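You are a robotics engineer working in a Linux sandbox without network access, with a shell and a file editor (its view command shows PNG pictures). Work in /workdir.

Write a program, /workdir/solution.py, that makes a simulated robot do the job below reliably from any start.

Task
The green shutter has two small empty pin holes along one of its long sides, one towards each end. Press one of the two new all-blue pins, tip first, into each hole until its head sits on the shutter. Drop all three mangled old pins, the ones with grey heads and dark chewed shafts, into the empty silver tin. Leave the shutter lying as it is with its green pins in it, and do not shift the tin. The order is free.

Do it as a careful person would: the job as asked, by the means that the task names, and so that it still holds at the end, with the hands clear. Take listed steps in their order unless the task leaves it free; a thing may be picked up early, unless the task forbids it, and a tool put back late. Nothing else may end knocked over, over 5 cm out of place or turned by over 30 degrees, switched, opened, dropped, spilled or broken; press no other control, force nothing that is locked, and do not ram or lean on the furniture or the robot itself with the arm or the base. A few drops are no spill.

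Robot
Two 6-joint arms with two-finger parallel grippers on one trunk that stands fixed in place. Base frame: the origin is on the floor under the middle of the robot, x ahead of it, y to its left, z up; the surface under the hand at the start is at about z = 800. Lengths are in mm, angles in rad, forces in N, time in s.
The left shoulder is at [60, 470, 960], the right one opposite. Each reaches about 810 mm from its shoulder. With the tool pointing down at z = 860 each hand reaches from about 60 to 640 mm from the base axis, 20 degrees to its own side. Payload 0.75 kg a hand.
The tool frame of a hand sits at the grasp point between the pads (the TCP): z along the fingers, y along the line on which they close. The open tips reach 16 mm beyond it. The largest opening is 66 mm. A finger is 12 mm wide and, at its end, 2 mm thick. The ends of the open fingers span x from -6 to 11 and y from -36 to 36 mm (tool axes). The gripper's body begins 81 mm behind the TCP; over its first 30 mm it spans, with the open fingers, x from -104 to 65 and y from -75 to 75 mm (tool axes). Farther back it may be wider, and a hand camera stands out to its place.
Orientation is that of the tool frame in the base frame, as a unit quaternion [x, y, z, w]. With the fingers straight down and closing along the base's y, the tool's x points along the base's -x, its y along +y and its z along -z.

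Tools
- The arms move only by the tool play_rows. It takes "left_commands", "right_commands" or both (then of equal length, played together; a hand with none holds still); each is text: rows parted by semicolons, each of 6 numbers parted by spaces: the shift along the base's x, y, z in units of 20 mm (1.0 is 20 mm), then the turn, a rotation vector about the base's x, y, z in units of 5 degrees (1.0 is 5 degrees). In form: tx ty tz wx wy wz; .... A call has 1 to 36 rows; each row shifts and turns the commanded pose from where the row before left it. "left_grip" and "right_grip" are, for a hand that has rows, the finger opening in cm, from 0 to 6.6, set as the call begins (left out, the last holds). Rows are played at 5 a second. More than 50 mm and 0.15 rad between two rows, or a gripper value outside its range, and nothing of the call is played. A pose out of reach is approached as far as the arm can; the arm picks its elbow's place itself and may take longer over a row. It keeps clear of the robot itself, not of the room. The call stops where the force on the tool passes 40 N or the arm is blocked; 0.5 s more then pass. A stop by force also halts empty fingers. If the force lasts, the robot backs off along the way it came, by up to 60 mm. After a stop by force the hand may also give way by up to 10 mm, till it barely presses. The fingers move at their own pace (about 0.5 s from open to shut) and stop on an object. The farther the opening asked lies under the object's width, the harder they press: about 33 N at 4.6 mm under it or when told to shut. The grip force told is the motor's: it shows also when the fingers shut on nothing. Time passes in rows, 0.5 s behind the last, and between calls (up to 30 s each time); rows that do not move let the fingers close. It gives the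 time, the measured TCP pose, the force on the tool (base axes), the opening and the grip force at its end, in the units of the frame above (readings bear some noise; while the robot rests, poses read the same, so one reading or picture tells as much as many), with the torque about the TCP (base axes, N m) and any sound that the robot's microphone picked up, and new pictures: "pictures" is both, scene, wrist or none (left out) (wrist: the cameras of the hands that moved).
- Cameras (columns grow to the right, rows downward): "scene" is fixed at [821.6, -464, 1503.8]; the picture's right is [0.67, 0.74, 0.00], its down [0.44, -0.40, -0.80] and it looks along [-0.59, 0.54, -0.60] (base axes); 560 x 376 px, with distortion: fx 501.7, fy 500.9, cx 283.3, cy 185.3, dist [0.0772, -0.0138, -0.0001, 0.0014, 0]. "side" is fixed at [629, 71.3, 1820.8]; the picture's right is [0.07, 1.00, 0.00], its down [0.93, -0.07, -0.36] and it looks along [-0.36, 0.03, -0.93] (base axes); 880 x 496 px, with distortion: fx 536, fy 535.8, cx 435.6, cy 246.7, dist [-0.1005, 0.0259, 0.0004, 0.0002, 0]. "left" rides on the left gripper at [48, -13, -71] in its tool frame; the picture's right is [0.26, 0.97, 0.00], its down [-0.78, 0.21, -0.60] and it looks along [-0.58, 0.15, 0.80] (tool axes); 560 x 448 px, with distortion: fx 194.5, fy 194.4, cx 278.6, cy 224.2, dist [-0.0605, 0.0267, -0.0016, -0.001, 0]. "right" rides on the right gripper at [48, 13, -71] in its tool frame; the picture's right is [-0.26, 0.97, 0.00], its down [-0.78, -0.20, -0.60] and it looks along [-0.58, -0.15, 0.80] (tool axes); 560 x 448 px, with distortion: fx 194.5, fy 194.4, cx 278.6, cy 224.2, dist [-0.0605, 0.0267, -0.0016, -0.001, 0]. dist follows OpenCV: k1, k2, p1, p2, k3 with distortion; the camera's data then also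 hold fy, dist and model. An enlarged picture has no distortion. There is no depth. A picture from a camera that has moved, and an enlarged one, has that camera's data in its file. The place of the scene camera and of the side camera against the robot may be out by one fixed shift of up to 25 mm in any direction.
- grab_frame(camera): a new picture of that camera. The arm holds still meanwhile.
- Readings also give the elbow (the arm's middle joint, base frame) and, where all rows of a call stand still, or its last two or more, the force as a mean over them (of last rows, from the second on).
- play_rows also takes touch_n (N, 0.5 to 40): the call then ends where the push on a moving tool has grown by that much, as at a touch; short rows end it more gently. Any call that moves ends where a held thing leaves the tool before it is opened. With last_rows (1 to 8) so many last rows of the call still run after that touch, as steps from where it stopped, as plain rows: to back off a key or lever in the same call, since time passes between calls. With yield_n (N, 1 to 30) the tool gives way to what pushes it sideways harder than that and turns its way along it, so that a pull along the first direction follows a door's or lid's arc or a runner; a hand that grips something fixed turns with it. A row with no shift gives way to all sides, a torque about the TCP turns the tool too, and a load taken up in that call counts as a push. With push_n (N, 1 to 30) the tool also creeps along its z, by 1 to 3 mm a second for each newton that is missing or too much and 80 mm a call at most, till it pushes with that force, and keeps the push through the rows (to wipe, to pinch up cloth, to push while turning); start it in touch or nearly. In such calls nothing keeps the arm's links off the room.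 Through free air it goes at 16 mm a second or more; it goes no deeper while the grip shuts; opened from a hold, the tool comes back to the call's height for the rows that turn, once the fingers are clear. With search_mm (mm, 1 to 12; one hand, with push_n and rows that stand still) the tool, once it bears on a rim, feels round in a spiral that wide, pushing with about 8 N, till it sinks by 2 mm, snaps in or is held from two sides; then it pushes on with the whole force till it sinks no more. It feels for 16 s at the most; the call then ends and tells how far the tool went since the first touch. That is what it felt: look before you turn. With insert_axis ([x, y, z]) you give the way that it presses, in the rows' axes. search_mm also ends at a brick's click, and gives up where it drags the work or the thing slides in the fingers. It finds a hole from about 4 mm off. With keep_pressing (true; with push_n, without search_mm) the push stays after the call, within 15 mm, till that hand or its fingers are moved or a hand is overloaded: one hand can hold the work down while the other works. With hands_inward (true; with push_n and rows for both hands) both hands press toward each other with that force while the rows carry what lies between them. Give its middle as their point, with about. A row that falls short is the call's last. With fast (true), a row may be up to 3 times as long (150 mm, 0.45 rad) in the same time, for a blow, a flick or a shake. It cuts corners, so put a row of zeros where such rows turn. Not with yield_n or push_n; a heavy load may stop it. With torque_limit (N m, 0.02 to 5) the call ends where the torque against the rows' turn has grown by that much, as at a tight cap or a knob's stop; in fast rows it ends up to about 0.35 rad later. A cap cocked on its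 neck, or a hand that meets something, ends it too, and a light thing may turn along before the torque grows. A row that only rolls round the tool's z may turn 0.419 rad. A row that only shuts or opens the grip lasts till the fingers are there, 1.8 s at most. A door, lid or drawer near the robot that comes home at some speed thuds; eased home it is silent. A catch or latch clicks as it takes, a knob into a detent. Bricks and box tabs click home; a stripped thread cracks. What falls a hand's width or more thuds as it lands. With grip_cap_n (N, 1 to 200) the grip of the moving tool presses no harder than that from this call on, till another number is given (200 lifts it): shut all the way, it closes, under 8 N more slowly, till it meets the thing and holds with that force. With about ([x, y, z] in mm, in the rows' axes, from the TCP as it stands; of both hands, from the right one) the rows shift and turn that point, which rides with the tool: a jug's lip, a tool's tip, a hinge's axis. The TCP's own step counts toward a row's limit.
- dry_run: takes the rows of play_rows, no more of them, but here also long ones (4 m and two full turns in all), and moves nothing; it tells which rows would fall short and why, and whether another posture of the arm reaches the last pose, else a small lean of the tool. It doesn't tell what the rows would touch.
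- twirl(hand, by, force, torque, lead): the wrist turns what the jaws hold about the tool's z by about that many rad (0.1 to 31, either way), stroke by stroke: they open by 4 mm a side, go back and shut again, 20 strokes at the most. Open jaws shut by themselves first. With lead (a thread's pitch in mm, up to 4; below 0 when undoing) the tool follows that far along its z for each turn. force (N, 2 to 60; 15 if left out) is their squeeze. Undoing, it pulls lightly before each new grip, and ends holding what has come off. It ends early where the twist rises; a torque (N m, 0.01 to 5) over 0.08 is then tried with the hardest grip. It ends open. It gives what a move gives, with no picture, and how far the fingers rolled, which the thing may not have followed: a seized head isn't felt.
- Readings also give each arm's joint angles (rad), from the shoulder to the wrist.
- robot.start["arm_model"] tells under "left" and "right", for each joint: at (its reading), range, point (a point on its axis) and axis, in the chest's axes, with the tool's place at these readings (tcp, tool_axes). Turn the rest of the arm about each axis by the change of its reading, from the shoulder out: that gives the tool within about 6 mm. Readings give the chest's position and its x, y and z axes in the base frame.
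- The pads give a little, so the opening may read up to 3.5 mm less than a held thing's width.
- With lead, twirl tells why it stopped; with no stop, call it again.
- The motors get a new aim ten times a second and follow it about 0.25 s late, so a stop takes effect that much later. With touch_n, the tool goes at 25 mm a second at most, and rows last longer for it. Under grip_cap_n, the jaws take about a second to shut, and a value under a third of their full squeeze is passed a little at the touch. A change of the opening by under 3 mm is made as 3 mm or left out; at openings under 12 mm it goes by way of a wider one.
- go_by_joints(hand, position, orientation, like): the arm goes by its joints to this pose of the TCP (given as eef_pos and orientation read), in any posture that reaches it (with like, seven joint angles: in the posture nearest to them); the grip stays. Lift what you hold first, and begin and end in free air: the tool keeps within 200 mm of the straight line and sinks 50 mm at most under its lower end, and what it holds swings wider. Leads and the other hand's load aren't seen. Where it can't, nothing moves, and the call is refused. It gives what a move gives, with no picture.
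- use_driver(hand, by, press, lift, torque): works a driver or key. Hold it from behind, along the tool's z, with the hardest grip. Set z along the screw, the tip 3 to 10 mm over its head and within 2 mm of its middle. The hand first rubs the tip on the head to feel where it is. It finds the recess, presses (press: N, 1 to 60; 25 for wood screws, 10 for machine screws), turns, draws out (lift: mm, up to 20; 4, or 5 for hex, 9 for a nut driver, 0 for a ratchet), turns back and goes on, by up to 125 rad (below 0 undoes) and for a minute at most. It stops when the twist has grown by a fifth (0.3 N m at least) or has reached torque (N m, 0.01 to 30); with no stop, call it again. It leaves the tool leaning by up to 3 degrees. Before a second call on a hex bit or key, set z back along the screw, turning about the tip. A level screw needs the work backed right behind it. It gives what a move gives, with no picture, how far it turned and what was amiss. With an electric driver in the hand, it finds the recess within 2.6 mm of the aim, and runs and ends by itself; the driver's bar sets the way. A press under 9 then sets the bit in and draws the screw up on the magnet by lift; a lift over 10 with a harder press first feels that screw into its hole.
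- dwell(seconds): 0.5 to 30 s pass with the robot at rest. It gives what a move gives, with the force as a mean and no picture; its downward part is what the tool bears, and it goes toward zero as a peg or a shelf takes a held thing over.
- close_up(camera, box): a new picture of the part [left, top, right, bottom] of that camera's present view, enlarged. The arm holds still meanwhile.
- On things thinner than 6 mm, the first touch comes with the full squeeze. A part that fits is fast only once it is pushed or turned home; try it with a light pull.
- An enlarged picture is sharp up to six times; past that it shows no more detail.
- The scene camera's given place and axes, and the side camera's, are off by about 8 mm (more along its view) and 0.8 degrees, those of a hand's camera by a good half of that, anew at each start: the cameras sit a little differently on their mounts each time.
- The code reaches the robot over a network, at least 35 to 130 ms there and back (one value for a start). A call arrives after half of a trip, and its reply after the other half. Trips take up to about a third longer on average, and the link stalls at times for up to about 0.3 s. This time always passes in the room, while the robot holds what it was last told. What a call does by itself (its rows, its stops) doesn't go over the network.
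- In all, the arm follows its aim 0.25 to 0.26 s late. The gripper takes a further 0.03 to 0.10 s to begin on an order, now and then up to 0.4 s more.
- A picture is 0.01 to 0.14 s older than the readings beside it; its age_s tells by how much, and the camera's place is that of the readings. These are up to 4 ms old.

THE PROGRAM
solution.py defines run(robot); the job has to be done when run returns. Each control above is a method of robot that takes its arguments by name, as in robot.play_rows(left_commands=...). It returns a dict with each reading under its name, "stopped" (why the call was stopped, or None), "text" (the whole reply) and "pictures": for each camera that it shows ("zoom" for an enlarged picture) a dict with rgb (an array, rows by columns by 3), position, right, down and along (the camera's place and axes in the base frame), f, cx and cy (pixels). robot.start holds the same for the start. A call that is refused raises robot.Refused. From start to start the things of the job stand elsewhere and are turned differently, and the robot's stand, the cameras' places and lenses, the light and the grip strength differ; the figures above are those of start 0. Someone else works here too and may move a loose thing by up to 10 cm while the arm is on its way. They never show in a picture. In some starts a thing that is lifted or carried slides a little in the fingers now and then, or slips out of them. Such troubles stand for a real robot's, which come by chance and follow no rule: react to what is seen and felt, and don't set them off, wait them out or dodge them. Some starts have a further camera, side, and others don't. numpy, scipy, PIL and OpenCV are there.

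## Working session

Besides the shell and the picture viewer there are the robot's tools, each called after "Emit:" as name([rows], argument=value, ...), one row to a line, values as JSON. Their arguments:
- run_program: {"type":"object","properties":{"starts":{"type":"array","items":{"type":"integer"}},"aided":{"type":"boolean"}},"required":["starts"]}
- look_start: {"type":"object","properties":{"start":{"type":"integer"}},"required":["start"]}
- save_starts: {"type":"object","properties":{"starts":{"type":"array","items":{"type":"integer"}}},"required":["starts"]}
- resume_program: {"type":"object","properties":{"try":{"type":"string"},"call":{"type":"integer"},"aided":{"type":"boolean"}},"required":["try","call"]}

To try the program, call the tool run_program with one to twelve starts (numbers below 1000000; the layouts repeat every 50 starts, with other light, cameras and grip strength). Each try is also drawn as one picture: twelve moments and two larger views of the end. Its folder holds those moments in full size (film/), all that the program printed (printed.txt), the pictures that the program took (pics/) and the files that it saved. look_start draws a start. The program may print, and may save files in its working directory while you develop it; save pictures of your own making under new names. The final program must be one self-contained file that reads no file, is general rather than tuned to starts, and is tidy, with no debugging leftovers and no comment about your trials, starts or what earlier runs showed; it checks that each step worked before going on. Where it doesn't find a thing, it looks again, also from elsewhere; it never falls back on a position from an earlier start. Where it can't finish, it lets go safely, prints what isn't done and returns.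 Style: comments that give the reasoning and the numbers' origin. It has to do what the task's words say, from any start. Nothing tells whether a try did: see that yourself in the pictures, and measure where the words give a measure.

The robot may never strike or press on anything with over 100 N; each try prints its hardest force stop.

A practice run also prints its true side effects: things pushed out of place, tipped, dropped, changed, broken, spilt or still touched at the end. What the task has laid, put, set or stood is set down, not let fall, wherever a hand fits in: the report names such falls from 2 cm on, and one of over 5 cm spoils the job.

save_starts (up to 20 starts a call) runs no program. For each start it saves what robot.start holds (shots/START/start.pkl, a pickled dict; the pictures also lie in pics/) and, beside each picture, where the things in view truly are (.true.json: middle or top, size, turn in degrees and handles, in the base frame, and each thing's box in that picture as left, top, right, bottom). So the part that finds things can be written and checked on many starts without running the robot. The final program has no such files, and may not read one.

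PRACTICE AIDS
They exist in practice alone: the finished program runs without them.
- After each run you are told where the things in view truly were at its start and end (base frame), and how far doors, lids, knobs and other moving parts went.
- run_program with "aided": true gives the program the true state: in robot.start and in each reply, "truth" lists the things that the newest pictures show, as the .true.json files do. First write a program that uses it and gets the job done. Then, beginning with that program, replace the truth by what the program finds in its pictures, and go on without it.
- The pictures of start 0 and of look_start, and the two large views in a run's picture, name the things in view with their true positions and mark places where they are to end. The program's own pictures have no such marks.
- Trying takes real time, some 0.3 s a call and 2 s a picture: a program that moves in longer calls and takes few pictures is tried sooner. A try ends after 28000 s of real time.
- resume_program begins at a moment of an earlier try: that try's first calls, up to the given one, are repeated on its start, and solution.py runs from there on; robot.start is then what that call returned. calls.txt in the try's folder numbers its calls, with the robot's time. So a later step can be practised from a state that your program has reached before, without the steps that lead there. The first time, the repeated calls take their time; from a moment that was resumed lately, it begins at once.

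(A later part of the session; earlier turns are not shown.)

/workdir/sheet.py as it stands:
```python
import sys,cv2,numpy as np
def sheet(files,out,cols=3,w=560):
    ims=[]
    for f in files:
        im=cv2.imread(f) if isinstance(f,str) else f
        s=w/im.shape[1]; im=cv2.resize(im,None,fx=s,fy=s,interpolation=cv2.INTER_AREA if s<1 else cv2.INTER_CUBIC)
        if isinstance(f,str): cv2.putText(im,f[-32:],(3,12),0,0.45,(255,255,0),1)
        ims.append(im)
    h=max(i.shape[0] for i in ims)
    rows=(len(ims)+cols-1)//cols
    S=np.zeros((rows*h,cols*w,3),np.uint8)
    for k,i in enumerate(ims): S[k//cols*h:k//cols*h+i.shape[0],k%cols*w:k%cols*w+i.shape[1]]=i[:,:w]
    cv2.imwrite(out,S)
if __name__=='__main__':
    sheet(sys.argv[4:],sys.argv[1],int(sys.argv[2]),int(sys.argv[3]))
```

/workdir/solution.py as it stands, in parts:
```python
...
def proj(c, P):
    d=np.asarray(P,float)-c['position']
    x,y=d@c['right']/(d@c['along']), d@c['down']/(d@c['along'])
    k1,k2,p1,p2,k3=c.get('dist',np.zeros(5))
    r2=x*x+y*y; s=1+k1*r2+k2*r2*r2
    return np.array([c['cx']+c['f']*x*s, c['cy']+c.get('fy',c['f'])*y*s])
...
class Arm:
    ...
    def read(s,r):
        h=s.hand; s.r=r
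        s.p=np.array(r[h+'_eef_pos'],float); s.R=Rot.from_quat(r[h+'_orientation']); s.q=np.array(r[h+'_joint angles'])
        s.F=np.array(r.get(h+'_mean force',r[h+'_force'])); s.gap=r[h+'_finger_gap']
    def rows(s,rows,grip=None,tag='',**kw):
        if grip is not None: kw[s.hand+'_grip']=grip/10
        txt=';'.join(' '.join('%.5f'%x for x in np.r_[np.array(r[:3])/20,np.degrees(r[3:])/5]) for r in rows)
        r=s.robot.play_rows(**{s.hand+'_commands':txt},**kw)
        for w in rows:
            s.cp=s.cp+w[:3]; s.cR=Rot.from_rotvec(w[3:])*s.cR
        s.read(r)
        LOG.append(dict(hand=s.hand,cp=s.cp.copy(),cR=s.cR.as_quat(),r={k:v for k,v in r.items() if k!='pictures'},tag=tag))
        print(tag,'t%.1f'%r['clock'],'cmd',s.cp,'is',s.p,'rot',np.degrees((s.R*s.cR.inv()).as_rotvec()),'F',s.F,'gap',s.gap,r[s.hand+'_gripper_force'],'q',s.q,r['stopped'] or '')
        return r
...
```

View /workdir/view/a.png

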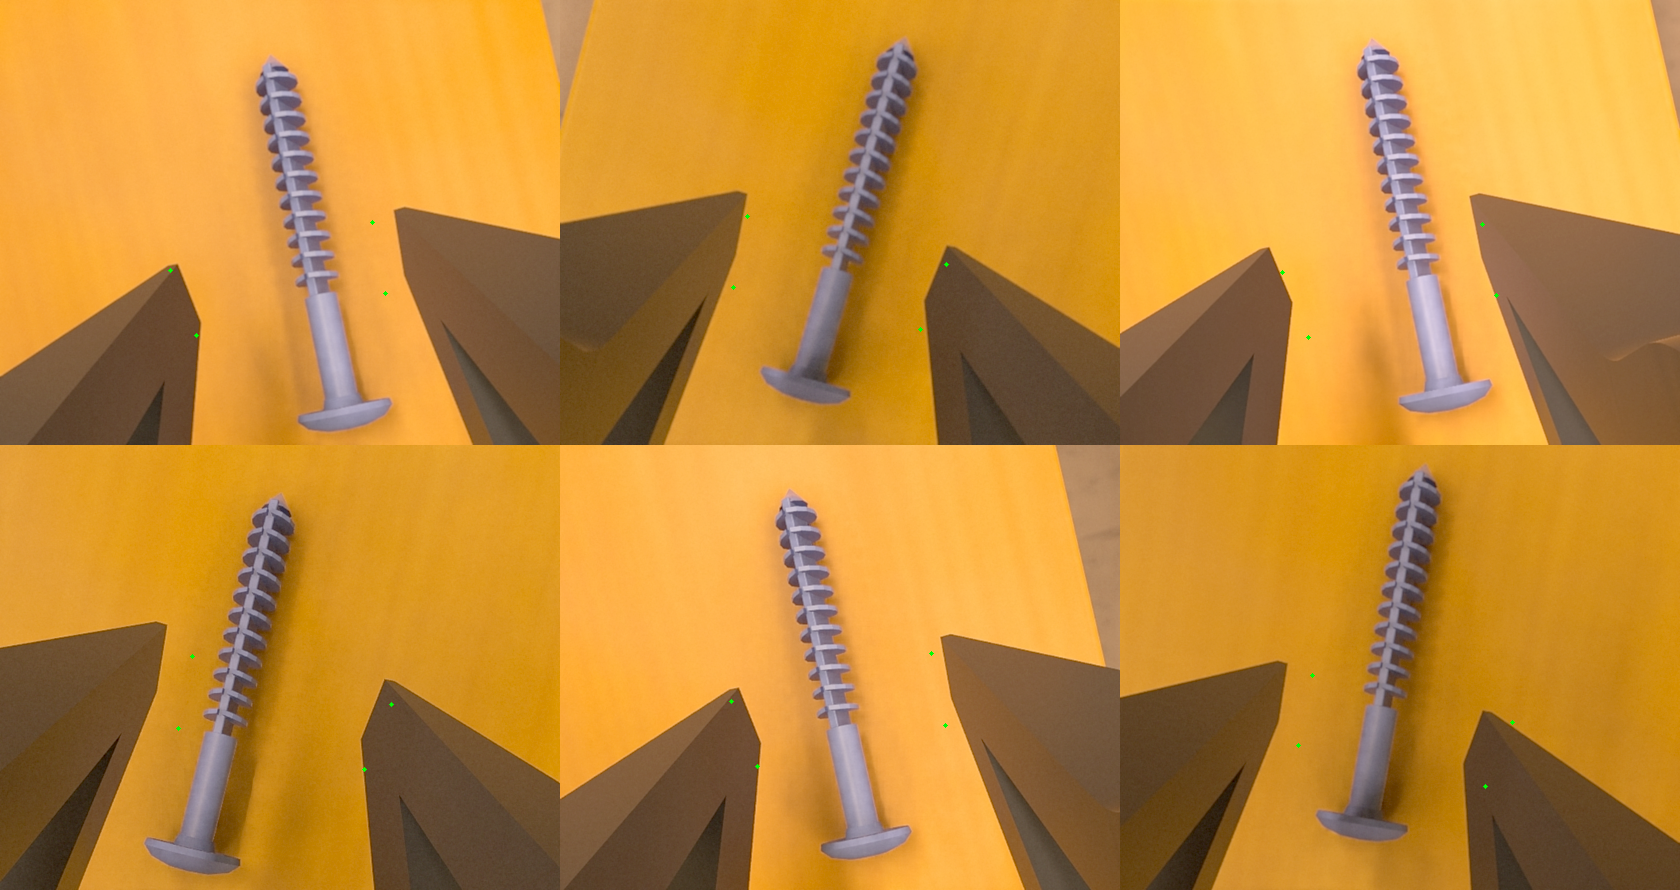

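```bash
cd /workdir; cat > lib1.py <<'E'
import numpy as np, cv2, pickle
from scipy import ndimage as ni, optimize as op
from scipy.spatial.transform import Rotation as Rot
np.set_printoptions(precision=1,suppress=True,linewidth=200)
Z=np.array([0,0,1.])
def unit(v): return np.asarray(v,float)/np.linalg.norm(v)
def frame(x,z): return Rot.from_matrix(np.array([x,np.cross(z,x),z]).T)
def grasp_R(u,al):
    u=unit([u[0],u[1],0]); return frame(np.cos(al)*u+np.sin(al)*Z,np.sin(al)*u-np.cos(al)*Z)
def insert_R(psi,al):
    h=np.array([np.cos(psi),np.sin(psi),0]); return frame(-np.sin(al)*h-np.cos(al)*Z,np.cos(al)*h-np.sin(al)*Z)
DOWN=Rot.from_quat([0,1,0,0])
LOGF=open('log.txt','w')
def log(*a): print(*a,file=LOGF,flush=True)
class View:
    def __init__(s,c,shift=np.zeros(3)):
        s.rgb=c['rgb']; s.pos=np.array(c['position'])+shift; s.axes=np.array([c['right'],c['down'],c['along']])
        s.K=np.array([[c['f'],0,c['cx']],[0,c.get('fy',c['f']),c['cy']],[0,0,1]]); s.dist=np.array(c.get('dist',np.zeros(5)),float); s.f=c['f']
    def rays(s,uv):
        uv=np.asarray(uv,float); xy=cv2.undistortPoints(uv.reshape(-1,1,2),s.K,s.dist)[:,0]
        d=np.c_[xy,np.ones(len(xy))]@s.axes; d/=np.linalg.norm(d,axis=1)[:,None]
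        return d.reshape(uv.shape[:-1]+(3,))
    def pixel(s,P):
        P=np.asarray(P,float); d=(P.reshape(-1,3)-s.pos)@s.axes.T
        return cv2.projectPoints(d,np.zeros(3),np.zeros(3),s.K,s.dist)[0].reshape(P.shape[:-1]+(2,))
    def on_plane(s,uv,p,n=Z):
        d=s.rays(uv); return s.pos+d*(((np.asarray(p)-s.pos)@n)/(d@n))[...,None]
SLACK=np.array([3,11,6,3,4,3])/1000
class Arm:
    def __init__(s,robot,hand,model):
        s.robot,s.hand=robot,hand; s.m=model; s.mount=np.zeros(3); s.play=np.zeros(6)
        s.read(robot.start); s.cp,s.cR=s.p.copy(),s.R
    def read(s,r):
        h=s.hand; s.r=r
        s.p=np.array(r[h+'_eef_pos'],float); s.R=Rot.from_quat(r[h+'_orientation']); s.q=np.array(r[h+'_joint angles'])
        s.F=np.array(r.get(h+'_mean force',r[h+'_force'])); s.gap=r[h+'_finger_gap']; s.T=np.array(r[h+'_wrist_torque'])
    def jac(s):
        m=s.m; R=Rot.identity(); t=np.zeros(3); A=[];P=[]
        for j in (0,1,3,4,5,6):
            a=R.apply(unit(m['axis'][j])); p=R.apply(m['point'][j])+t
            r=Rot.from_rotvec(a*(s.q[j]-m['at'][j])); R=r*R; t=r.apply(t-p)+p; A.append(a);P.append(p)
        x=R.apply(m['tcp'])+t
        return np.array([np.r_[np.cross(a,x-p),a] for a,p in zip(A,P)]).T
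    def rows(s,rows,grip=None,tag='',**kw):
        if grip is not None: kw[s.hand+'_grip']=grip/10
        txt=';'.join(' '.join('%.5f'%x for x in np.r_[np.array(r[:3])/20,np.degrees(r[3:])/5]) for r in rows)
        r=s.robot.play_rows(**{s.hand+'_commands':txt},**kw)
        s.read(r); J=s.jac()
        for w in rows:
            s.cp=s.cp+w[:3]; s.cR=Rot.from_rotvec(w[3:])*s.cR
            s.play=np.clip(s.play+np.linalg.solve(J,w)/SLACK,-1,1)
        log(tag,'t%.1f'%r['clock'],'cmd',s.cp,'is',s.p,'rot',np.degrees((s.R*s.cR.inv()).as_rotvec()),'F',s.F,'T',s.T*1000,'gap',s.gap,r[s.hand+'_gripper_force'],r['stopped'] or '',[k for k in r if not k.startswith(('left','right','chest')) and k not in ('stopped','text','clock','truth','pictures')] or '')
        if r['stopped']: s.cp,s.cR=s.p.copy(),s.R
        return r
    def step(s,w,step=25,hold=0,**kw):
        n=int(max(np.ceil(np.linalg.norm(w[:3])/step),np.ceil(np.linalg.norm(w[3:])/0.1),1))
        return s.rows([np.array(w)/n]*n+[np.zeros(6)]*hold,**kw)
    def to(s,p,R=None,**kw):
        R=s.cR if R is None else R
        return s.step(np.r_[np.array(p)-s.cp,(R*s.cR.inv()).as_rotvec()],**kw)
    def by(s,d,**kw): return s.to(s.cp+d,**kw)
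    def settle(s,p,R,tol=0.7,tries=6,**kw):
        for k in range(tries):
            e=np.r_[np.array(p)-s.p,(R*s.R.inv()).as_rotvec()]
            if np.linalg.norm(e[:3])<tol and np.linalg.norm(e[3:])<0.008: return
            J=s.jac(); dq=np.linalg.solve(J,e)
            dq=dq+np.where(abs(dq)>0.001,SLACK*(np.sign(dq)-s.play),0)
            s.step(J@dq,step=15,hold=1,tag=' settle %.1f %.2f'%(np.linalg.norm(e[:3]),np.degrees(np.linalg.norm(e[3:]))),**kw)
    def tool(s,x): return s.p+s.R.apply(x)
    def look(s):
        c=s.robot.grab_frame(camera=s.hand)['pictures'][s.hand]; s.wide=c
        return View(c,s.R.apply(s.mount))
    def zoom(s,P,half):
        c=s.c0; ax=s.R.apply(s.R0.inv().apply(np.array([c['right'],c['down'],c['along']])))
        v=View(dict(c,position=s.p+s.R.apply(s.R0.inv().apply(c['position']-s.p0)),right=ax[0],down=ax[1],along=ax[2]),s.R.apply(s.mount))
        u,v=v.pixel(P); w=half;h=half*0.8
        u=np.clip(u,w,560-w);v=np.clip(v,h,448-h)
        return View(s.robot.close_up(camera=s.hand,box=[int(u-w),int(v-h),int(u+w),int(v+h)])['pictures']['zoom'],s.R.apply(s.mount))
    def prime(s):
        s.look(); s.c0,s.p0,s.R0=s.wide,s.p.copy(),s.R
def finger_corners(a,v):
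    red=cv2.GaussianBlur(v.rgb[:,:,0].astype(np.float32),(0,0),0.8)
    dark=(red<0.6*np.percentile(red,70))&~cv2.dilate(blue_mask(v.rgb).astype(np.uint8),np.ones((15,15))).astype(bool)
    lab,n=ni.label(dark); keep=[k for k in np.unique(lab[-1]) if k]
    ys,xs=np.nonzero(np.isin(lab,keep)); uv=np.c_[xs,ys]
    P=a.R.inv().apply(v.on_plane(uv,a.tool([0,0,16]),a.R.apply(Z))-a.p)
    out=[]
    for s in (-1,1):
        ok=(abs(P[:,1]-s*(a.gap/2+1.5))<11)&(abs(P[:,0]-6)<12)
        out.append(uv[ok][np.argmax(P[ok,0]-s*P[ok,1])])
    return np.array(out,float)
def calibrate(a,v):
    uv=finger_corners(a,v); d=v.rays(uv); T=a.tool([[6,s*(a.gap/2+1.5),16] for s in (-1,1)])
    A=[np.eye(3)-np.outer(x,x) for x in d]
    c=np.linalg.solve(sum(A),sum(M@t for M,t in zip(A,T)))
    m=a.mount+a.R.inv().apply(c-v.pos); log('mount',m,'gap',a.gap,uv.ravel()); return m
def blue_mask(rgb):
    f=cv2.GaussianBlur(rgb.astype(np.float32),(0,0),0.8)
    return (f[...,2]>1.05*f[...,1]+3)&(f[...,2]>0.6*f[...,0])
def blue_ends(v):
    m=blue_mask(v.rgb); lab,n=ni.label(cv2.dilate(m.astype(np.uint8),np.ones((5,5))))
    k=np.argmax(np.bincount(lab[m])); ys,xs=np.nonzero((lab==k)&m); uv=np.c_[xs,ys].astype(float)
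    c=uv.mean(0); e=np.linalg.svd(uv-c,full_matrices=False)[2]; t=(uv-c)@e[0]; w=(uv-c)@e[1]
    L=np.ptp(t); ends=[]
    for sel,tt in ((t<t.min()+0.12*L,t.min()),(t>t.max()-0.12*L,t.max())):
        ends.append((np.ptp(w[sel]),c+tt*e[0]+(w[sel].max()+w[sel].min())/2*e[1]))
    ends.sort(key=lambda x:x[0]); return ends[1][1],ends[0][1]
def lying_pin(v):
    h,t=v.rays(np.array(blue_ends(v)))
    def ends(k):
        H=v.pos+k*h; return H,v.pos+t*(H[2]-5.3-v.pos[2])/t[2]
    k=op.brentq(lambda k:np.linalg.norm(np.subtract(*ends(k)))-76,30,900)
    return ends(k)
def hole_fit(v,near):
    g=ni.gaussian_filter(v.rgb.astype(np.float32).mean(2),1); b=ni.binary_dilation(blue_mask(v.rgb),iterations=5)
    m=(g<0.55*np.median(g))&~b; lab,n=ni.label(m); u=v.pixel(near)
    k=min(range(1,n+1),key=lambda k:np.hypot(*(np.array(ni.center_of_mass(lab==k))[::-1]-u))+(1e4 if (lab==k).sum()<300 else 0))
    ys,xs=np.nonzero(lab==k); cx,cy=xs.mean(),ys.mean(); r=np.sqrt(len(xs)/np.pi); P=[]
    for t in np.linspace(0,2*np.pi,168,endpoint=False):
        rr=np.arange(0.5*r,1.6*r,0.25); at=[cy+rr*np.sin(t),cx+rr*np.cos(t)]; val=ni.map_coordinates(g,at,order=1)
        if ni.map_coordinates(b.astype(float),at,order=0).any(): continue
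        d=np.gradient(val); i=d.argmax(); w=np.clip(d-0.4*d[i],0,None)*(abs(rr-rr[i])<4); R=(w*rr).sum()/w.sum()
        P.append((cx+R*np.cos(t),cy+R*np.sin(t)))
    D=v.rays(np.array(P))
    def pts(w):
        d=Rot.from_rotvec([w[0],w[1],0]).apply(D); return d[:,:2]/-d[:,2:]
    p=pts([0,0]); o=op.least_squares(lambda x:np.linalg.norm(pts(x)-x[2:4],axis=1)/x[4]-1,[0,0,*p.mean(0),p.std(0).mean()*1.41])
    Q=Rot.from_rotvec([*o.x[:2],0]).inv()
    return v.pos+Q.apply(np.r_[o.x[2:4],-1])*4.2/o.x[4],Q.apply(Z)
def truth(r,name): return [(t['centre'],t['tilt'],t['yaw']) for t in r.get('truth',[]) if t['name']==name]
E
cat > exp.py <<'E'
def run(robot):
    S=np.array([t for t in robot.start['truth'] if t['name']=='green shutter'][0]['centre'])
    al=np.radians(35)
    for hand,sg in (('right',-1),):
        a=Arm(robot,hand,robot.start['arm_model'][hand]); a.prime()
        pin=S+[-290,sg*394,-69]; hole=S+[-167,sg*545,13]
        u=np.array([0,sg,0.])
        a.to((a.cp[0],a.cp[1],1080))
        R=grasp_R(u,al); g=pin-u*22
        a.to(g+[0,0,200],R)
        a.to(g+[0,0,55],R,hold=1)
        calibrate(a,a.zoom(a.tool([6,0,16]),110))
        a.step(np.zeros(6),hold=2,grip=30)
        v=a.zoom(a.tool([20,0,30]),85); a.mount=calibrate(a,v)
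        for h in (25,10,None):
            v=a.zoom(a.tool([18,0,25]),100); H,T=lying_pin(v); log('pin',H,T,'tool',a.R.inv().apply([H-a.p,T-a.p]).ravel())
            if h is None: break
            u=unit(T-H); R=grasp_R(u,al); goal=H+u*17-R.apply([0,0,11])
            a.settle(goal+Z*h,R)
        a.by([0,0,-25],step=3,touch_n=4,tag='touch')
        v=a.zoom(a.tool([18,0,25]),100); H,T=lying_pin(v); log('pin',H,T,'tool',a.R.inv().apply([H-a.p,T-a.p]).ravel())
        a.step(np.zeros(6),hold=3,grip=0,tag='shut')
        a.zoom(a.tool([18,0,25]),100)
        a.by([0,0,40],step=10); a.zoom(a.tool([18,0,25]),100)
        a.by([0,0,150])
        Ri=insert_R(np.radians(-sg*45),al)
        a.to(hole+[0,0,130],Ri)
        tip=np.array([0,0,11])+59*np.array([np.cos(al),0,np.sin(al)])
        a.settle(hole+Z*22-Ri.apply(tip),Ri)
        a.look(); log(truth(a.robot.grab_frame(camera='side'),'new shutter pin'))
        v=a.zoom(a.tool(tip)+Z*10,130)
        v=a.zoom(hole,60); log(hole_fit(v,hole))
E
cat lib1.py exp.py > solution.py
```

```text
(no output)
```

Emit:
run_program(starts=[0], aided=true)

```text
start 0: the program ran to its end; ended at 39 s after 40 calls; force stops 0; side effects: none; picture: runs/006_start0/film.png
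truly, at the start (base frame, mm): green shutter middle [600.0, 50.0, 876.0], turned 0.0 degrees; mangled pin middle [311.0, -56.0, 806.0], turned 0.0 degrees; scrap tin middle [306.0, 81.0, 837.0], turned -126.0 degrees; mangled pin middle [309.0, 284.0, 806.0], turned 0.0 degrees; mangled pin middle [310.0, -156.0, 806.0], turned 1.0 degrees; new shutter pin middle [310.0, -344.0, 807.0], turned 1.0 degrees; new shutter pin middle [310.0, 444.0, 807.0], turned -179.0 degrees
truly, at the end (base frame, mm): green shutter middle [600.0, 50.0, 876.0], turned 0.0 degrees; mangled pin middle [311.0, -56.0, 806.0], turned 0.0 degrees; scrap tin middle [306.0, 81.0, 837.0], turned -126.0 degrees; mangled pin middle [309.0, 284.0, 806.0], turned 0.0 degrees; mangled pin middle [310.0, -156.0, 806.0], turned 1.0 degrees; pine batten middle [600.0, -450.0, 832.0], turned -90.0 degrees; new shutter pin middle [310.0, -344.0, 807.0], turned 2.0 degrees; old shutter pin middle [767.0, -495.0, 855.0], turned 0.0 degrees; new shutter pin middle [310.0, 444.0, 807.0], turned -179.0 degrees
truly, parts that move: top oak drawer slides from 0 (shut) to 396 (open) mm: 0 at the start, 0 to 0 on the way, 0 at the end; second oak drawer slides from 0 (shut) to 396 (open) mm: 0 at the start, 0 to 0 on the way, 0 at the end
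```

```bash
cd /workdir; R=runs/006_start0; cat $R/log.txt; python3 sheet.py view/a.png 4 420 $(ls $R/pics/*.png | grep -v 000_ | grep -v side| tail -n +2| head -12)
```

```text
 t1.4 cmd [ 268.5 -109.9 1080. ] is [ 268.7 -109.8 1083.1] rot [0. 0. 0.] F [2.5 3.4 6. ] T [-300.  230.   40.] gap 65.9 0.0  
 t5.5 cmd [ 310. -322. 1007.] is [ 310.2 -320.8 1007.3] rot [-0.7  2.  -0.8] F [ 8.8 11.5  1.4] T [-160.  250. -180.] gap 65.9 0.0  
 t7.5 cmd [ 310. -322.  862.] is [ 308.4 -322.4  869.4] rot [ 0.6  1.2 -0.5] F [1.6 2.7 5.6] T [-260.  290. -150.] gap 65.9 0.0  
mount [-7.7 -3.4  3.6] gap 65.9 [130. 257. 477. 110.]
 t9.0 cmd [ 310. -322.  862.] is [ 308.7 -323.   868.1] rot [ 0.4  1.2 -0.5] F [0.2 0.2 5. ] T [-40. 140. -50.] gap 30.0 0.0  
mount [ 0.3 -2.3 -1.7] gap 30.0 [222. 360. 427. 309.]
pin [ 305.7 -302.   806.9] [ 307.6 -377.7  801.6] tool [-52.1   2.   38.5   7.3  -0.8  85.9]
 settle 30.4 2.37 t10.6 cmd [ 306.4 -310.1  833.6] is [ 305.8 -311.5  841.5] rot [ 0.5  1.2 -0.7] F [1.1 0.6 4.7] T [-230.  210. -140.] gap 30.0 0.0  
 settle 2.1 0.19 t11.5 cmd [ 307.4 -312.7  831.8] is [ 305.8 -312.3  838.8] rot [ 0.4  1.  -0.4] F [-3.  -2.3  3.6] T [400. -50.  80.] gap 30.0 0.0  
 settle 0.9 0.24 t12.5 cmd [ 307.6 -311.7  839.3] is [ 305.8 -314.6  839. ] rot [-0.4  1.8 -0.4] F [ 7.7  9.5 -6.2] T [ 130. -160.   70.] gap 30.0 0.0  
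 settle 2.1 0.54 t13.5 cmd [ 311.4 -304.4  840.8] is [ 306.4 -310.8  839.7] rot [-1.   2.5 -0.9] F [-1.7 -2.4 -6.3] T [-100.  160. -120.] gap 30.0 0.1  
 settle 1.9 0.29 t14.5 cmd [ 308.9 -311.1  839.4] is [ 304.5 -313.6  838.1] rot [-0.6  1.8 -0.8] F [ 8.3  9.9 -6. ] T [-260.  200. -210.] gap 30.0 0.1  
 settle 2.4 0.12 t15.4 cmd [ 311.6 -307.4  842.9] is [ 305.2 -313.   839.4] rot [-1.1  1.9 -0.3] F [-1.7 -2.  -9.1] T [ 350. -220.  140.] gap 30.0 0.0  
pin [ 308.5 -301.7  810.8] [ 307.4 -377.5  805.5] tool [-25.7  -3.6  16.9  33.2  -0.5  64.9]
 settle 11.3 2.34 t16.7 cmd [ 313.7 -307.6  825.1] is [ 310.1 -311.9  831.1] rot [ 0.3  1.4 -0.2] F [-7.6 -7.8  3.7] T [-360.  130.   50.] gap 30.0 0.0  
 settle 3.1 0.72 t17.7 cmd [ 308.  -311.6  822.3] is [ 308.2 -312.2  829.4] rot [ 1.1  1.  -0.4] F [2.6 0.1 3.8] T [410. -20.  60.] gap 30.0 0.0  
 settle 0.8 0.36 t18.6 cmd [ 308.9 -311.6  820.3] is [ 307.6 -312.2  828. ] rot [ 0.3  0.9 -0.4] F [-0.6  0.8  6.2] T [-370.   90.   60.] gap 30.0 0.0  
 settle 1.0 0.54 t19.6 cmd [ 312.5 -310.1  827.5] is [ 308.5 -312.5  827.4] rot [-0.6  1.7 -0.7] F [ 8.7  9.2 -4.4] T [-260.  160. -220.] gap 30.0 0.0  
 settle 1.2 0.27 t20.6 cmd [ 313.8 -307.2  830.5] is [ 307.6 -312.9  828.1] rot [-0.9  2.4 -0.6] F [-4.  -2.7 -7.2] T [ 260. -220.  130.] gap 30.0 0.0  
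 settle 1.0 0.66 t21.6 cmd [ 312.2 -307.9  829.2] is [ 308.7 -312.3  827.7] rot [-0.6  2.  -0.9] F [ 8.7 10.4 -5.9] T [-280.  170. -220.] gap 30.0 0.1  
pin [ 308.7 -302.   811.1] [ 307.6 -377.8  805.8] tool [-17.9   0.3   7.7  41.1   0.6  55.5]
touch t23.2 cmd [ 312.2 -307.9  804.2] is [ 310.4 -309.8  825. ] rot [ 0.4  1.2 -0.7] F [-0.3  0.3 -0.2] T [ 370. -150.   60.] gap 30.0 0.1 stopped in row 5 (right hand): the force on the tool changed by as much as was asked; the commanded pose now lies on the row's line, as far along as the tool got ['stopped in row 5 (right hand)']
pin [ 308.4 -302.8  811.1] [ 307.2 -378.6  805.8] tool [-13.5   2.4   7.6  46.4   3.1  54.3]
shut t24.9 cmd [ 310.4 -309.8  825. ] is [ 309.8 -310.3  825.7] rot [-0.2  0.1 -0. ] F [-0.6 -1.1 -0.2] T [ 230. -190.  120.] gap 0.0 25.1  
 t26.3 cmd [ 310.4 -309.8  865. ] is [ 306.7 -313.8  857.6] rot [-1.4  1.2 -0.1] F [-1.  -0.7 -8.8] T [ 260. -230.  180.] gap 0.0 25.9  
 t28.2 cmd [ 310.4 -309.8 1015. ] is [ 310.6 -311.1 1004.1] rot [-1.1  1.3  0. ] F [-0.2  1.2 -7.9] T [ 310. -100.   70.] gap 0.0 25.7  
 t32.2 cmd [ 433. -495. 1019.] is [ 432.  -495.3 1021.7] rot [-0.6  0.  -0.2] F [2.8 0.5 5.2] T [-280.  -20. -230.] gap 0.0 25.9  
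 settle 46.1 0.60 t33.8 cmd [ 428.6 -502.3  973.3] is [ 428.  -500.3  975.7] rot [-0.2  0.   0.1] F [ 2.1 -0.6  6.4] T [130. 100. 360.] gap 0.0 25.6  
 settle 1.8 0.18 t34.7 cmd [ 425.5 -502.   981. ] is [ 426.9 -501.3  975.5] rot [ 0.5  0.8 -0.4] F [11.5 -3.7 -3. ] T [-180. -100. -360.] gap 0.0 26.2  
 settle 0.9 0.39 t35.7 cmd [ 425.2 -502.1  981.8] is [ 425.1 -501.1  976.1] rot [ 0.6  1.  -0.5] F [ 8.9 -7.5 -3.6] T [280. -40. 160.] gap 0.0 25.9  
 settle 1.6 0.24 t36.7 cmd [ 430.6 -502.1  978.7] is [ 427.1 -500.5  976.8] rot [ 0.4  0.5 -0.6] F [-10.7   5.8  -0.3] T [-250.   90. -130.] gap 0.0 25.7  
 settle 1.1 0.39 t37.6 cmd [ 429.9 -504.1  984.2] is [ 427.5 -502.   975.7] rot [ 1.   1.3 -0.4] F [ 1.1 -1.6 -7.1] T [300. -20. 190.] gap 0.0 26.2  
 settle 1.2 0.33 t38.6 cmd [ 425.9 -502.3  982.8] is [ 426.  -502.8  976.3] rot [ 0.4  1.1 -0.6] F [11.3 -5.  -4.1] T [-360.   30. -230.] gap 0.0 25.3  
[([310.0, -344.0, 807.0], 86, 2.0), ([310.0, 444.0, 807.0], 86, -179.0)]
(array([ 431.5, -501.1,  889.3]), array([-0.,  0.,  1.]))
```

View /workdir/view/a.png

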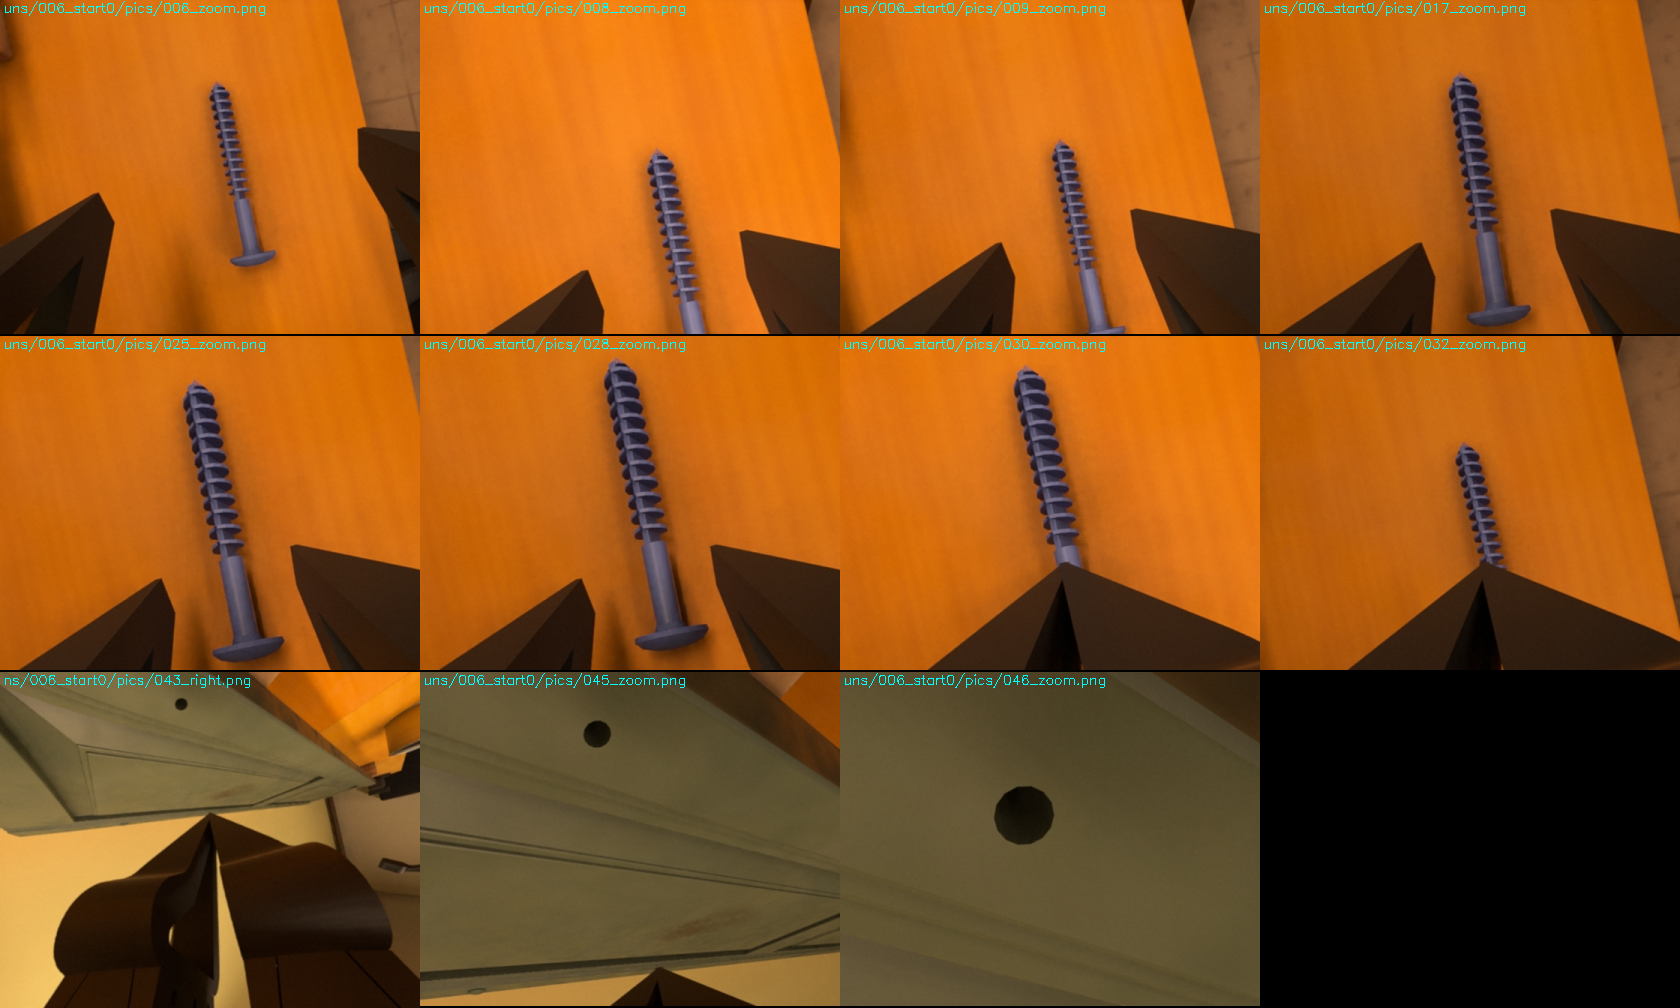

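```bash
cd /workdir; python3 - <<'E'
s=open('lib1.py').read()
s=s.replace("def settle(s,p,R,tol=0.7,tries=6,**kw)","def settle(s,p,R,tol=1.1,tries=5,**kw)").replace("np.linalg.norm(e[3:])<0.008","np.linalg.norm(e[3:])<0.012").replace("np.where(abs(dq)>0.001,SLACK*(np.sign(dq)-s.play),0)","np.where(abs(dq)>0.0025,0.7*SLACK*(np.sign(dq)-s.play),0)")
open('lib1.py','w').write(s)
E
cat > exp.py <<'E'
def run(robot):
    S=np.array([t for t in robot.start['truth'] if t['name']=='green shutter'][0]['centre'])
    al=np.radians(35)
    for hand,sg in (('right',-1),):
        a=Arm(robot,hand,robot.start['arm_model'][hand]); a.prime()
        pin=S+[-290,sg*394,-69]; hole=S+[-167,sg*545,13]
        u=np.array([0,sg,0.])
        a.to((a.cp[0],a.cp[1],1080))
        R=grasp_R(u,al); g=pin-u*22
        a.to(g+[0,0,200],R)
        a.to(g+[0,0,55],R,hold=1,grip=30)
        v=a.zoom(a.tool([6,0,16]),100); a.mount=calibrate(a,v)
        for h in (30,15,None):
            v=a.zoom(a.tool([10,0,20]),110); H,T=lying_pin(v); log('pin',H,T,'tool',a.R.inv().apply([H-a.p,T-a.p]).ravel())
            if h is None: break
            u=unit(T-H); R=grasp_R(u,al); goal=H+u*17-R.apply([0,0,11])
            a.step(np.r_[goal+Z*h-a.p,(R*a.R.inv()).as_rotvec()],step=10,hold=1)
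        u=unit(T-H); R=grasp_R(u,al); goal=H+u*17-R.apply([0,0,11])
        a.step(np.r_[goal-a.p-Z*10,0,0,0],step=2,touch_n=4,tag='touch')
        v=a.zoom(a.tool([10,0,20]),110); H,T=lying_pin(v); log('pin',H,T,'tool',a.R.inv().apply([H-a.p,T-a.p]).ravel())
        a.step(np.zeros(6),hold=3,grip=0,tag='shut')
        a.zoom(a.tool([18,0,25]),110)
        a.by([0,0,40],step=10); a.zoom(a.tool([18,0,25]),110)
        a.by([0,0,150])
        Ri=insert_R(np.radians(-sg*45),al)
        a.to(hole+[0,0,130],Ri)
        tip=np.array([0,0,11])+59*np.array([np.cos(al),0,np.sin(al)])
        a.settle(hole+Z*22-Ri.apply(tip),Ri)
        a.look(); log(truth(a.robot.grab_frame(camera='side'),'new shutter pin'))
        v=a.zoom(a.tool(tip)+Z*10,130)
        v=a.zoom(hole,60); log(hole_fit(v,hole))
E
cat lib1.py exp.py > solution.py
```

```text
(no output)
```

Emit:
run_program(starts=[0], aided=true)

```text
start 0: the program ran to its end; ended at 26 s after 24 calls; force stops 0; side effects: none; picture: runs/007_start0/film.png
truly, at the start (base frame, mm): green shutter middle [600.0, 50.0, 876.0], turned 0.0 degrees; mangled pin middle [311.0, -56.0, 806.0], turned 0.0 degrees; scrap tin middle [306.0, 81.0, 837.0], turned -126.0 degrees; mangled pin middle [309.0, 284.0, 806.0], turned 0.0 degrees; mangled pin middle [310.0, -156.0, 806.0], turned 1.0 degrees; new shutter pin middle [310.0, -344.0, 807.0], turned 1.0 degrees; new shutter pin middle [310.0, 444.0, 807.0], turned -179.0 degrees
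truly, at the end (base frame, mm): green shutter middle [600.0, 50.0, 876.0], turned 0.0 degrees; mangled pin middle [311.0, -56.0, 806.0], turned 0.0 degrees; scrap tin middle [306.0, 81.0, 837.0], turned -126.0 degrees; mangled pin middle [309.0, 284.0, 806.0], turned 0.0 degrees; mangled pin middle [310.0, -156.0, 806.0], turned 1.0 degrees; new shutter pin middle [463.0, -430.0, 890.0], turned 49.0 degrees; pine batten middle [600.0, -450.0, 832.0], turned -90.0 degrees; old shutter pin middle [767.0, -495.0, 855.0], turned 0.0 degrees; new shutter pin middle [310.0, 444.0, 807.0], turned -179.0 degrees
truly, parts that move: top oak drawer slides from 0 (shut) to 396 (open) mm: 0 at the start, 0 to 0 on the way, 0 at the end; second oak drawer slides from 0 (shut) to 396 (open) mm: 0 at the start, 0 to 0 on the way, 0 at the end
```

```bash
cd /workdir; R=runs/007_start0; cat $R/log.txt; tail -5 $R/calls.txt; python3 sheet.py view/a.png 3 560 $(ls $R/pics/*.png | grep -v 000_ | grep -v side| tail -n 6)
```

```text
 t1.4 cmd [ 268.5 -109.9 1080. ] is [ 268.7 -109.8 1083.1] rot [0. 0. 0.] F [2.5 3.4 6. ] T [-300.  230.   40.] gap 65.9 0.0  
 t5.5 cmd [ 310. -322. 1007.] is [ 310.2 -320.8 1007.3] rot [-0.7  2.  -0.8] F [ 8.8 11.5  1.4] T [-160.  250. -180.] gap 65.9 0.0  
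 t7.5 cmd [ 310. -322.  862.] is [ 308.3 -322.1  869.6] rot [ 0.7  1.1 -0.4] F [1.5 2.8 5.6] T [-260.  290. -150.] gap 30.0 0.0  
mount [ 0.3 -2.  -2. ] gap 30.0 [211. 237. 386. 194.]
pin [ 308.  -301.   809.9] [ 307.3 -376.8  804.6] tool [-51.1  -0.7  37.4   8.5  -0.7  84.5]
 t9.1 cmd [ 309.6 -311.5  840.1] is [ 305.5 -315.6  845.7] rot [-0.   1.6 -0.8] F [-6.4 -7.4  4.6] T [-240.  230. -160.] gap 30.0 0.1  
pin [ 308.  -301.2  810.7] [ 307.2 -377.   805.4] tool [-32.1  -2.5  19.9  26.3  -2.9  68.5]
 t10.3 cmd [ 312.  -307.8  828. ] is [ 307.7 -312.8  833.5] rot [-0.1  1.8 -0.6] F [-6.6 -7.8  3.7] T [-260.  220. -140.] gap 30.0 0.0  
pin [ 308.1 -301.6  811.2] [ 307.1 -377.4  805.9] tool [-22.   -0.5  11.8  37.    0.1  59.7]
touch t13.0 cmd [ 312.2 -307.2  803.5] is [ 309.3 -310.3  819.3] rot [ 0.2  1.3 -0.6] F [ 3.1  3.3 -2.1] T [ 280. -190.  160.] gap 30.0 0.0 stopped in row 10 (right hand): the force on the tool changed by as much as was asked; the commanded pose now lies on the row's line, as far along as the tool got ['stopped in row 10 (right hand)']
pin [ 308.3 -302.4  810.5] [ 307.  -378.2  805.2] tool [-11.5   1.1   2.7  47.7   1.9  50.3]
shut t14.7 cmd [ 309.3 -310.3  819.3] is [ 308.7 -311.   819.5] rot [-0.2  0.1 -0.1] F [ 2.6  2.7 -0.6] T [ 260. -230.  140.] gap 14.6 33.3  
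 t16.1 cmd [ 309.3 -310.3  859.3] is [ 306.8 -313.4  853.5] rot [-1.3  1.3 -0.1] F [-1.9 -0.9 -9. ] T [ 220. -250.  150.] gap 14.6 32.4  
 t18.0 cmd [ 309.3 -310.3 1009.3] is [ 310.3 -308.7 1002.5] rot [-1.   1.3 -0.2] F [-0.1 -0.6 -7.3] T [ 320. -100.   40.] gap 14.6 33.2  
 t22.8 cmd [ 433. -495. 1019.] is [ 435.5 -492.9 1020.8] rot [-0.5 -0.  -0.5] F [ 0.2 -0.4  1. ] T [100.  40.  80.] gap 0.0 25.9 stopped in row 18 (right hand): the held thing left the tool; the commanded pose is now the measured one ['heard', 'stopped in row 18 (right hand)']
 settle 46.2 0.74 t24.4 cmd [ 427.3 -502.3  976.1] is [ 428.4 -501.4  981. ] rot [-0.6 -0.6  0.2] F [ 1.1 -0.3  7.6] T [160. 130. 340.] gap 0.0 26.5  
 settle 5.0 1.02 t25.3 cmd [ 425.  -501.3  971.8] is [ 426.3 -501.3  977.3] rot [-1.  -0.6 -0.1] F [2.5 0.8 4.9] T [-340.   60. -240.] gap 0.0 25.5  
[([463.0, -430.0, 890.0], 76, 49.0), ([310.0, 444.0, 807.0], 86, -179.0)]
(array([ 430.7, -501.2,  889.3]), array([-0.,  0.,  1.]))
20 25.3 s play_rows
21 25.4 s grab_frame
22 25.5 s grab_frame
23 25.6 s close_up
24 25.6 s close_up
```

View /workdir/view/a.png

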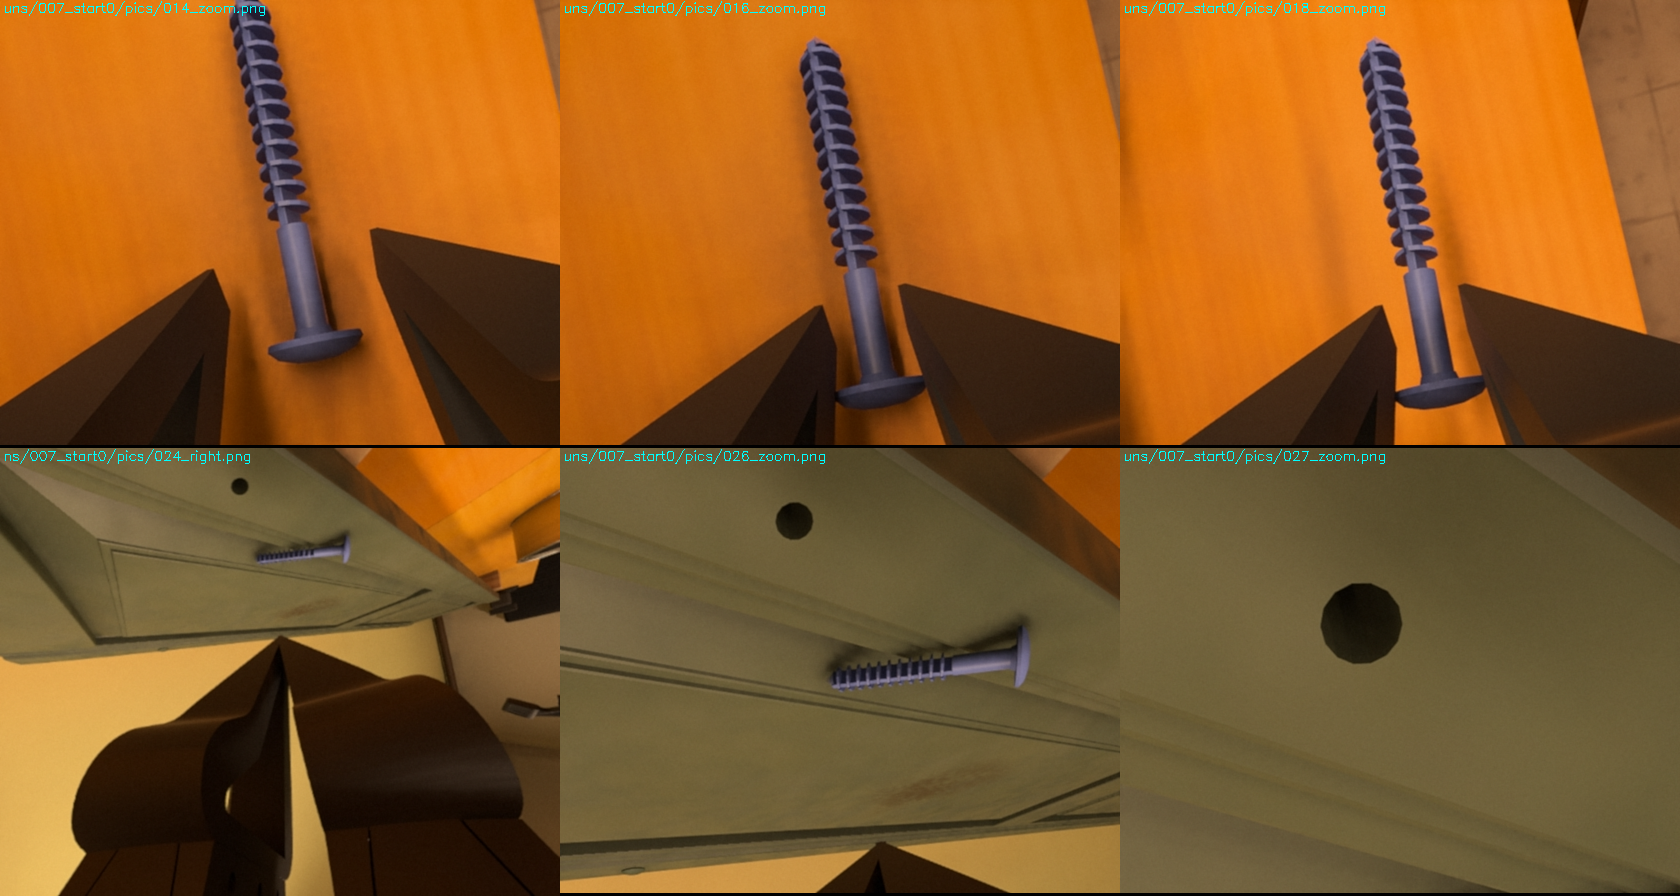

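```bash
cd /workdir; sed -i 's/H+u\*17/H+u*34/g; s/+59\*np/+42*np/; s/g=pin-u\*22/g=pin-u*10/; s/a.tool(\[10,0,20\]),110/a.tool([3,0,20]),120/g' exp.py; cat lib1.py exp.py > solution.py
```

```text
(no output)
```

Emit:
run_program(starts=[0], aided=true)

```text
start 0: the program ran to its end; ended at 26 s after 24 calls; force stops 0; side effects: new pin is still touched; picture: runs/008_start0/film.png
truly, at the start (base frame, mm): green shutter middle [600.0, 50.0, 876.0], turned 0.0 degrees; mangled pin middle [311.0, -56.0, 806.0], turned 0.0 degrees; scrap tin middle [306.0, 81.0, 837.0], turned -126.0 degrees; mangled pin middle [309.0, 284.0, 806.0], turned 0.0 degrees; mangled pin middle [310.0, -156.0, 806.0], turned 1.0 degrees; new shutter pin middle [310.0, -344.0, 807.0], turned 1.0 degrees; new shutter pin middle [310.0, 444.0, 807.0], turned -179.0 degrees
truly, at the end (base frame, mm): green shutter middle [600.0, 50.0, 876.0], turned 0.0 degrees; mangled pin middle [311.0, -56.0, 806.0], turned 0.0 degrees; scrap tin middle [306.0, 81.0, 837.0], turned -126.0 degrees; mangled pin middle [309.0, 284.0, 806.0], turned 0.0 degrees; mangled pin middle [310.0, -156.0, 806.0], turned 1.0 degrees; new shutter pin middle [431.0, -493.0, 946.0], turned -22.0 degrees; pine batten middle [600.0, -450.0, 832.0], turned -90.0 degrees; old shutter pin middle [767.0, -495.0, 855.0], turned 0.0 degrees; new shutter pin middle [310.0, 444.0, 807.0], turned -179.0 degrees
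truly, parts that move: top oak drawer slides from 0 (shut) to 396 (open) mm: 0 at the start, 0 to 0 on the way, 0 at the end; second oak drawer slides from 0 (shut) to 396 (open) mm: 0 at the start, 0 to 0 on the way, 0 at the end
```

```bash
cd /workdir; R=runs/008_start0; cat $R/log.txt; tail -2 $R/calls.txt; python3 sheet.py view/a.png 3 560 $(ls $R/pics/*.png | grep -v 000_ | grep -v side| tail -n 6)
```

```text
 t1.4 cmd [ 268.5 -109.9 1080. ] is [ 268.7 -109.8 1083.1] rot [0. 0. 0.] F [2.5 3.4 6. ] T [-300.  230.   40.] gap 65.9 0.0  
 t5.5 cmd [ 310. -334. 1007.] is [ 310.4 -332.8 1007.4] rot [-0.5  2.2 -0.7] F [ 9.  11.2  1.3] T [-140.  280. -180.] gap 65.9 0.0  
 t7.4 cmd [ 310. -334.  862.] is [ 308.2 -334.5  869.3] rot [ 0.5  1.1 -0.6] F [1.7 2.6 5.7] T [-250.  290. -150.] gap 30.0 0.0  
mount [ 0.4 -2.  -2. ] gap 30.0 [211. 237. 386. 194.]
pin [ 307.6 -300.4  810.7] [ 307.2 -376.2  805.4] tool [-61.3  -0.2  29.1  -1.8  -0.6  76.3]
 t9.0 cmd [ 309.3 -327.5  840. ] is [ 307.5 -328.2  846.9] rot [ 0.7  1.1 -0.8] F [1.1 0.5 5.3] T [ 10. 100. -70.] gap 30.0 0.1  
pin [ 307.8 -300.6  811.3] [ 306.9 -376.4  806. ] tool [-43.   -0.   13.5  16.3   0.1  61.1]
 t10.3 cmd [ 309.2 -327.5  826.1] is [ 307.7 -328.4  833.6] rot [ 0.8  1.3 -0.6] F [1.9 2.9 5.1] T [-260.  210. -150.] gap 30.0 0.0  
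pin [ 308.  -300.7  812. ] [ 306.9 -376.5  806.7] tool [-35.1  -0.1   1.8  24.    0.4  49.6]
touch t13.5 cmd [ 309.1 -327.4  801.1] is [ 307.1 -329.1  813.9] rot [ 0.6  0.9 -0.7] F [2.9 3.7 1.1] T [150. -70. 110.] gap 30.0 0.0 stopped in row 13 (right hand): the force on the tool changed by as much as was asked; the commanded pose now lies on the row's line, as far along as the tool got ['stopped in row 13 (right hand)']
pin [ 307.8 -301.2  813.1] [ 306.6 -377.   807.8] tool [-23.3  -0.4 -15.4  35.7   0.1  32.6]
shut t15.1 cmd [ 307.1 -329.1  813.9] is [ 306.3 -329.8  814.2] rot [-0.3  0.2 -0.2] F [ 0.5  0.5 -0.1] T [ 250. -220.  140.] gap 6.6 33.3  
 t16.6 cmd [ 307.1 -329.1  853.9] is [ 303.9 -333.   848.5] rot [-1.6  1.5  0. ] F [-2.1 -0.7 -8.9] T [ 210. -250.  150.] gap 6.6 32.4  
 t18.4 cmd [ 307.1 -329.1 1003.9] is [ 306.9 -328.5  996.9] rot [-1.3  1.6 -0.3] F [-0.1 -0.6 -7.4] T [ 310. -100.   40.] gap 6.6 33.2  
 t22.6 cmd [ 433. -495. 1019.] is [ 435.1 -493.1 1020.2] rot [-0.9 -0.1 -0.3] F [2.1 1.1 5.6] T [-300.  -30. -260.] gap 6.6 33.1  
 settle 62.0 0.96 t24.4 cmd [ 425.2 -504.2  957.9] is [ 425.9 -502.9  960.4] rot [-0.2 -0.   0.2] F [ 1.6 -0.4  7.1] T [130.  90. 270.] gap 6.6 33.7  
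 settle 2.0 0.55 t25.4 cmd [ 426.1 -501.1  961.9] is [ 426.1 -501.6  959.6] rot [0.7 0.9 0.1] F [ 5.  -4.8 -1.3] T [300. -20. 180.] gap 6.6 32.7  
[([431.0, -494.0, 946.0], 6, -22.0), ([310.0, 444.0, 807.0], 86, -179.0)]
(array([ 430.5, -501.3,  889.7]), array([-0.,  0.,  1.]))
23 25.6 s close_up
24 25.7 s close_up
```

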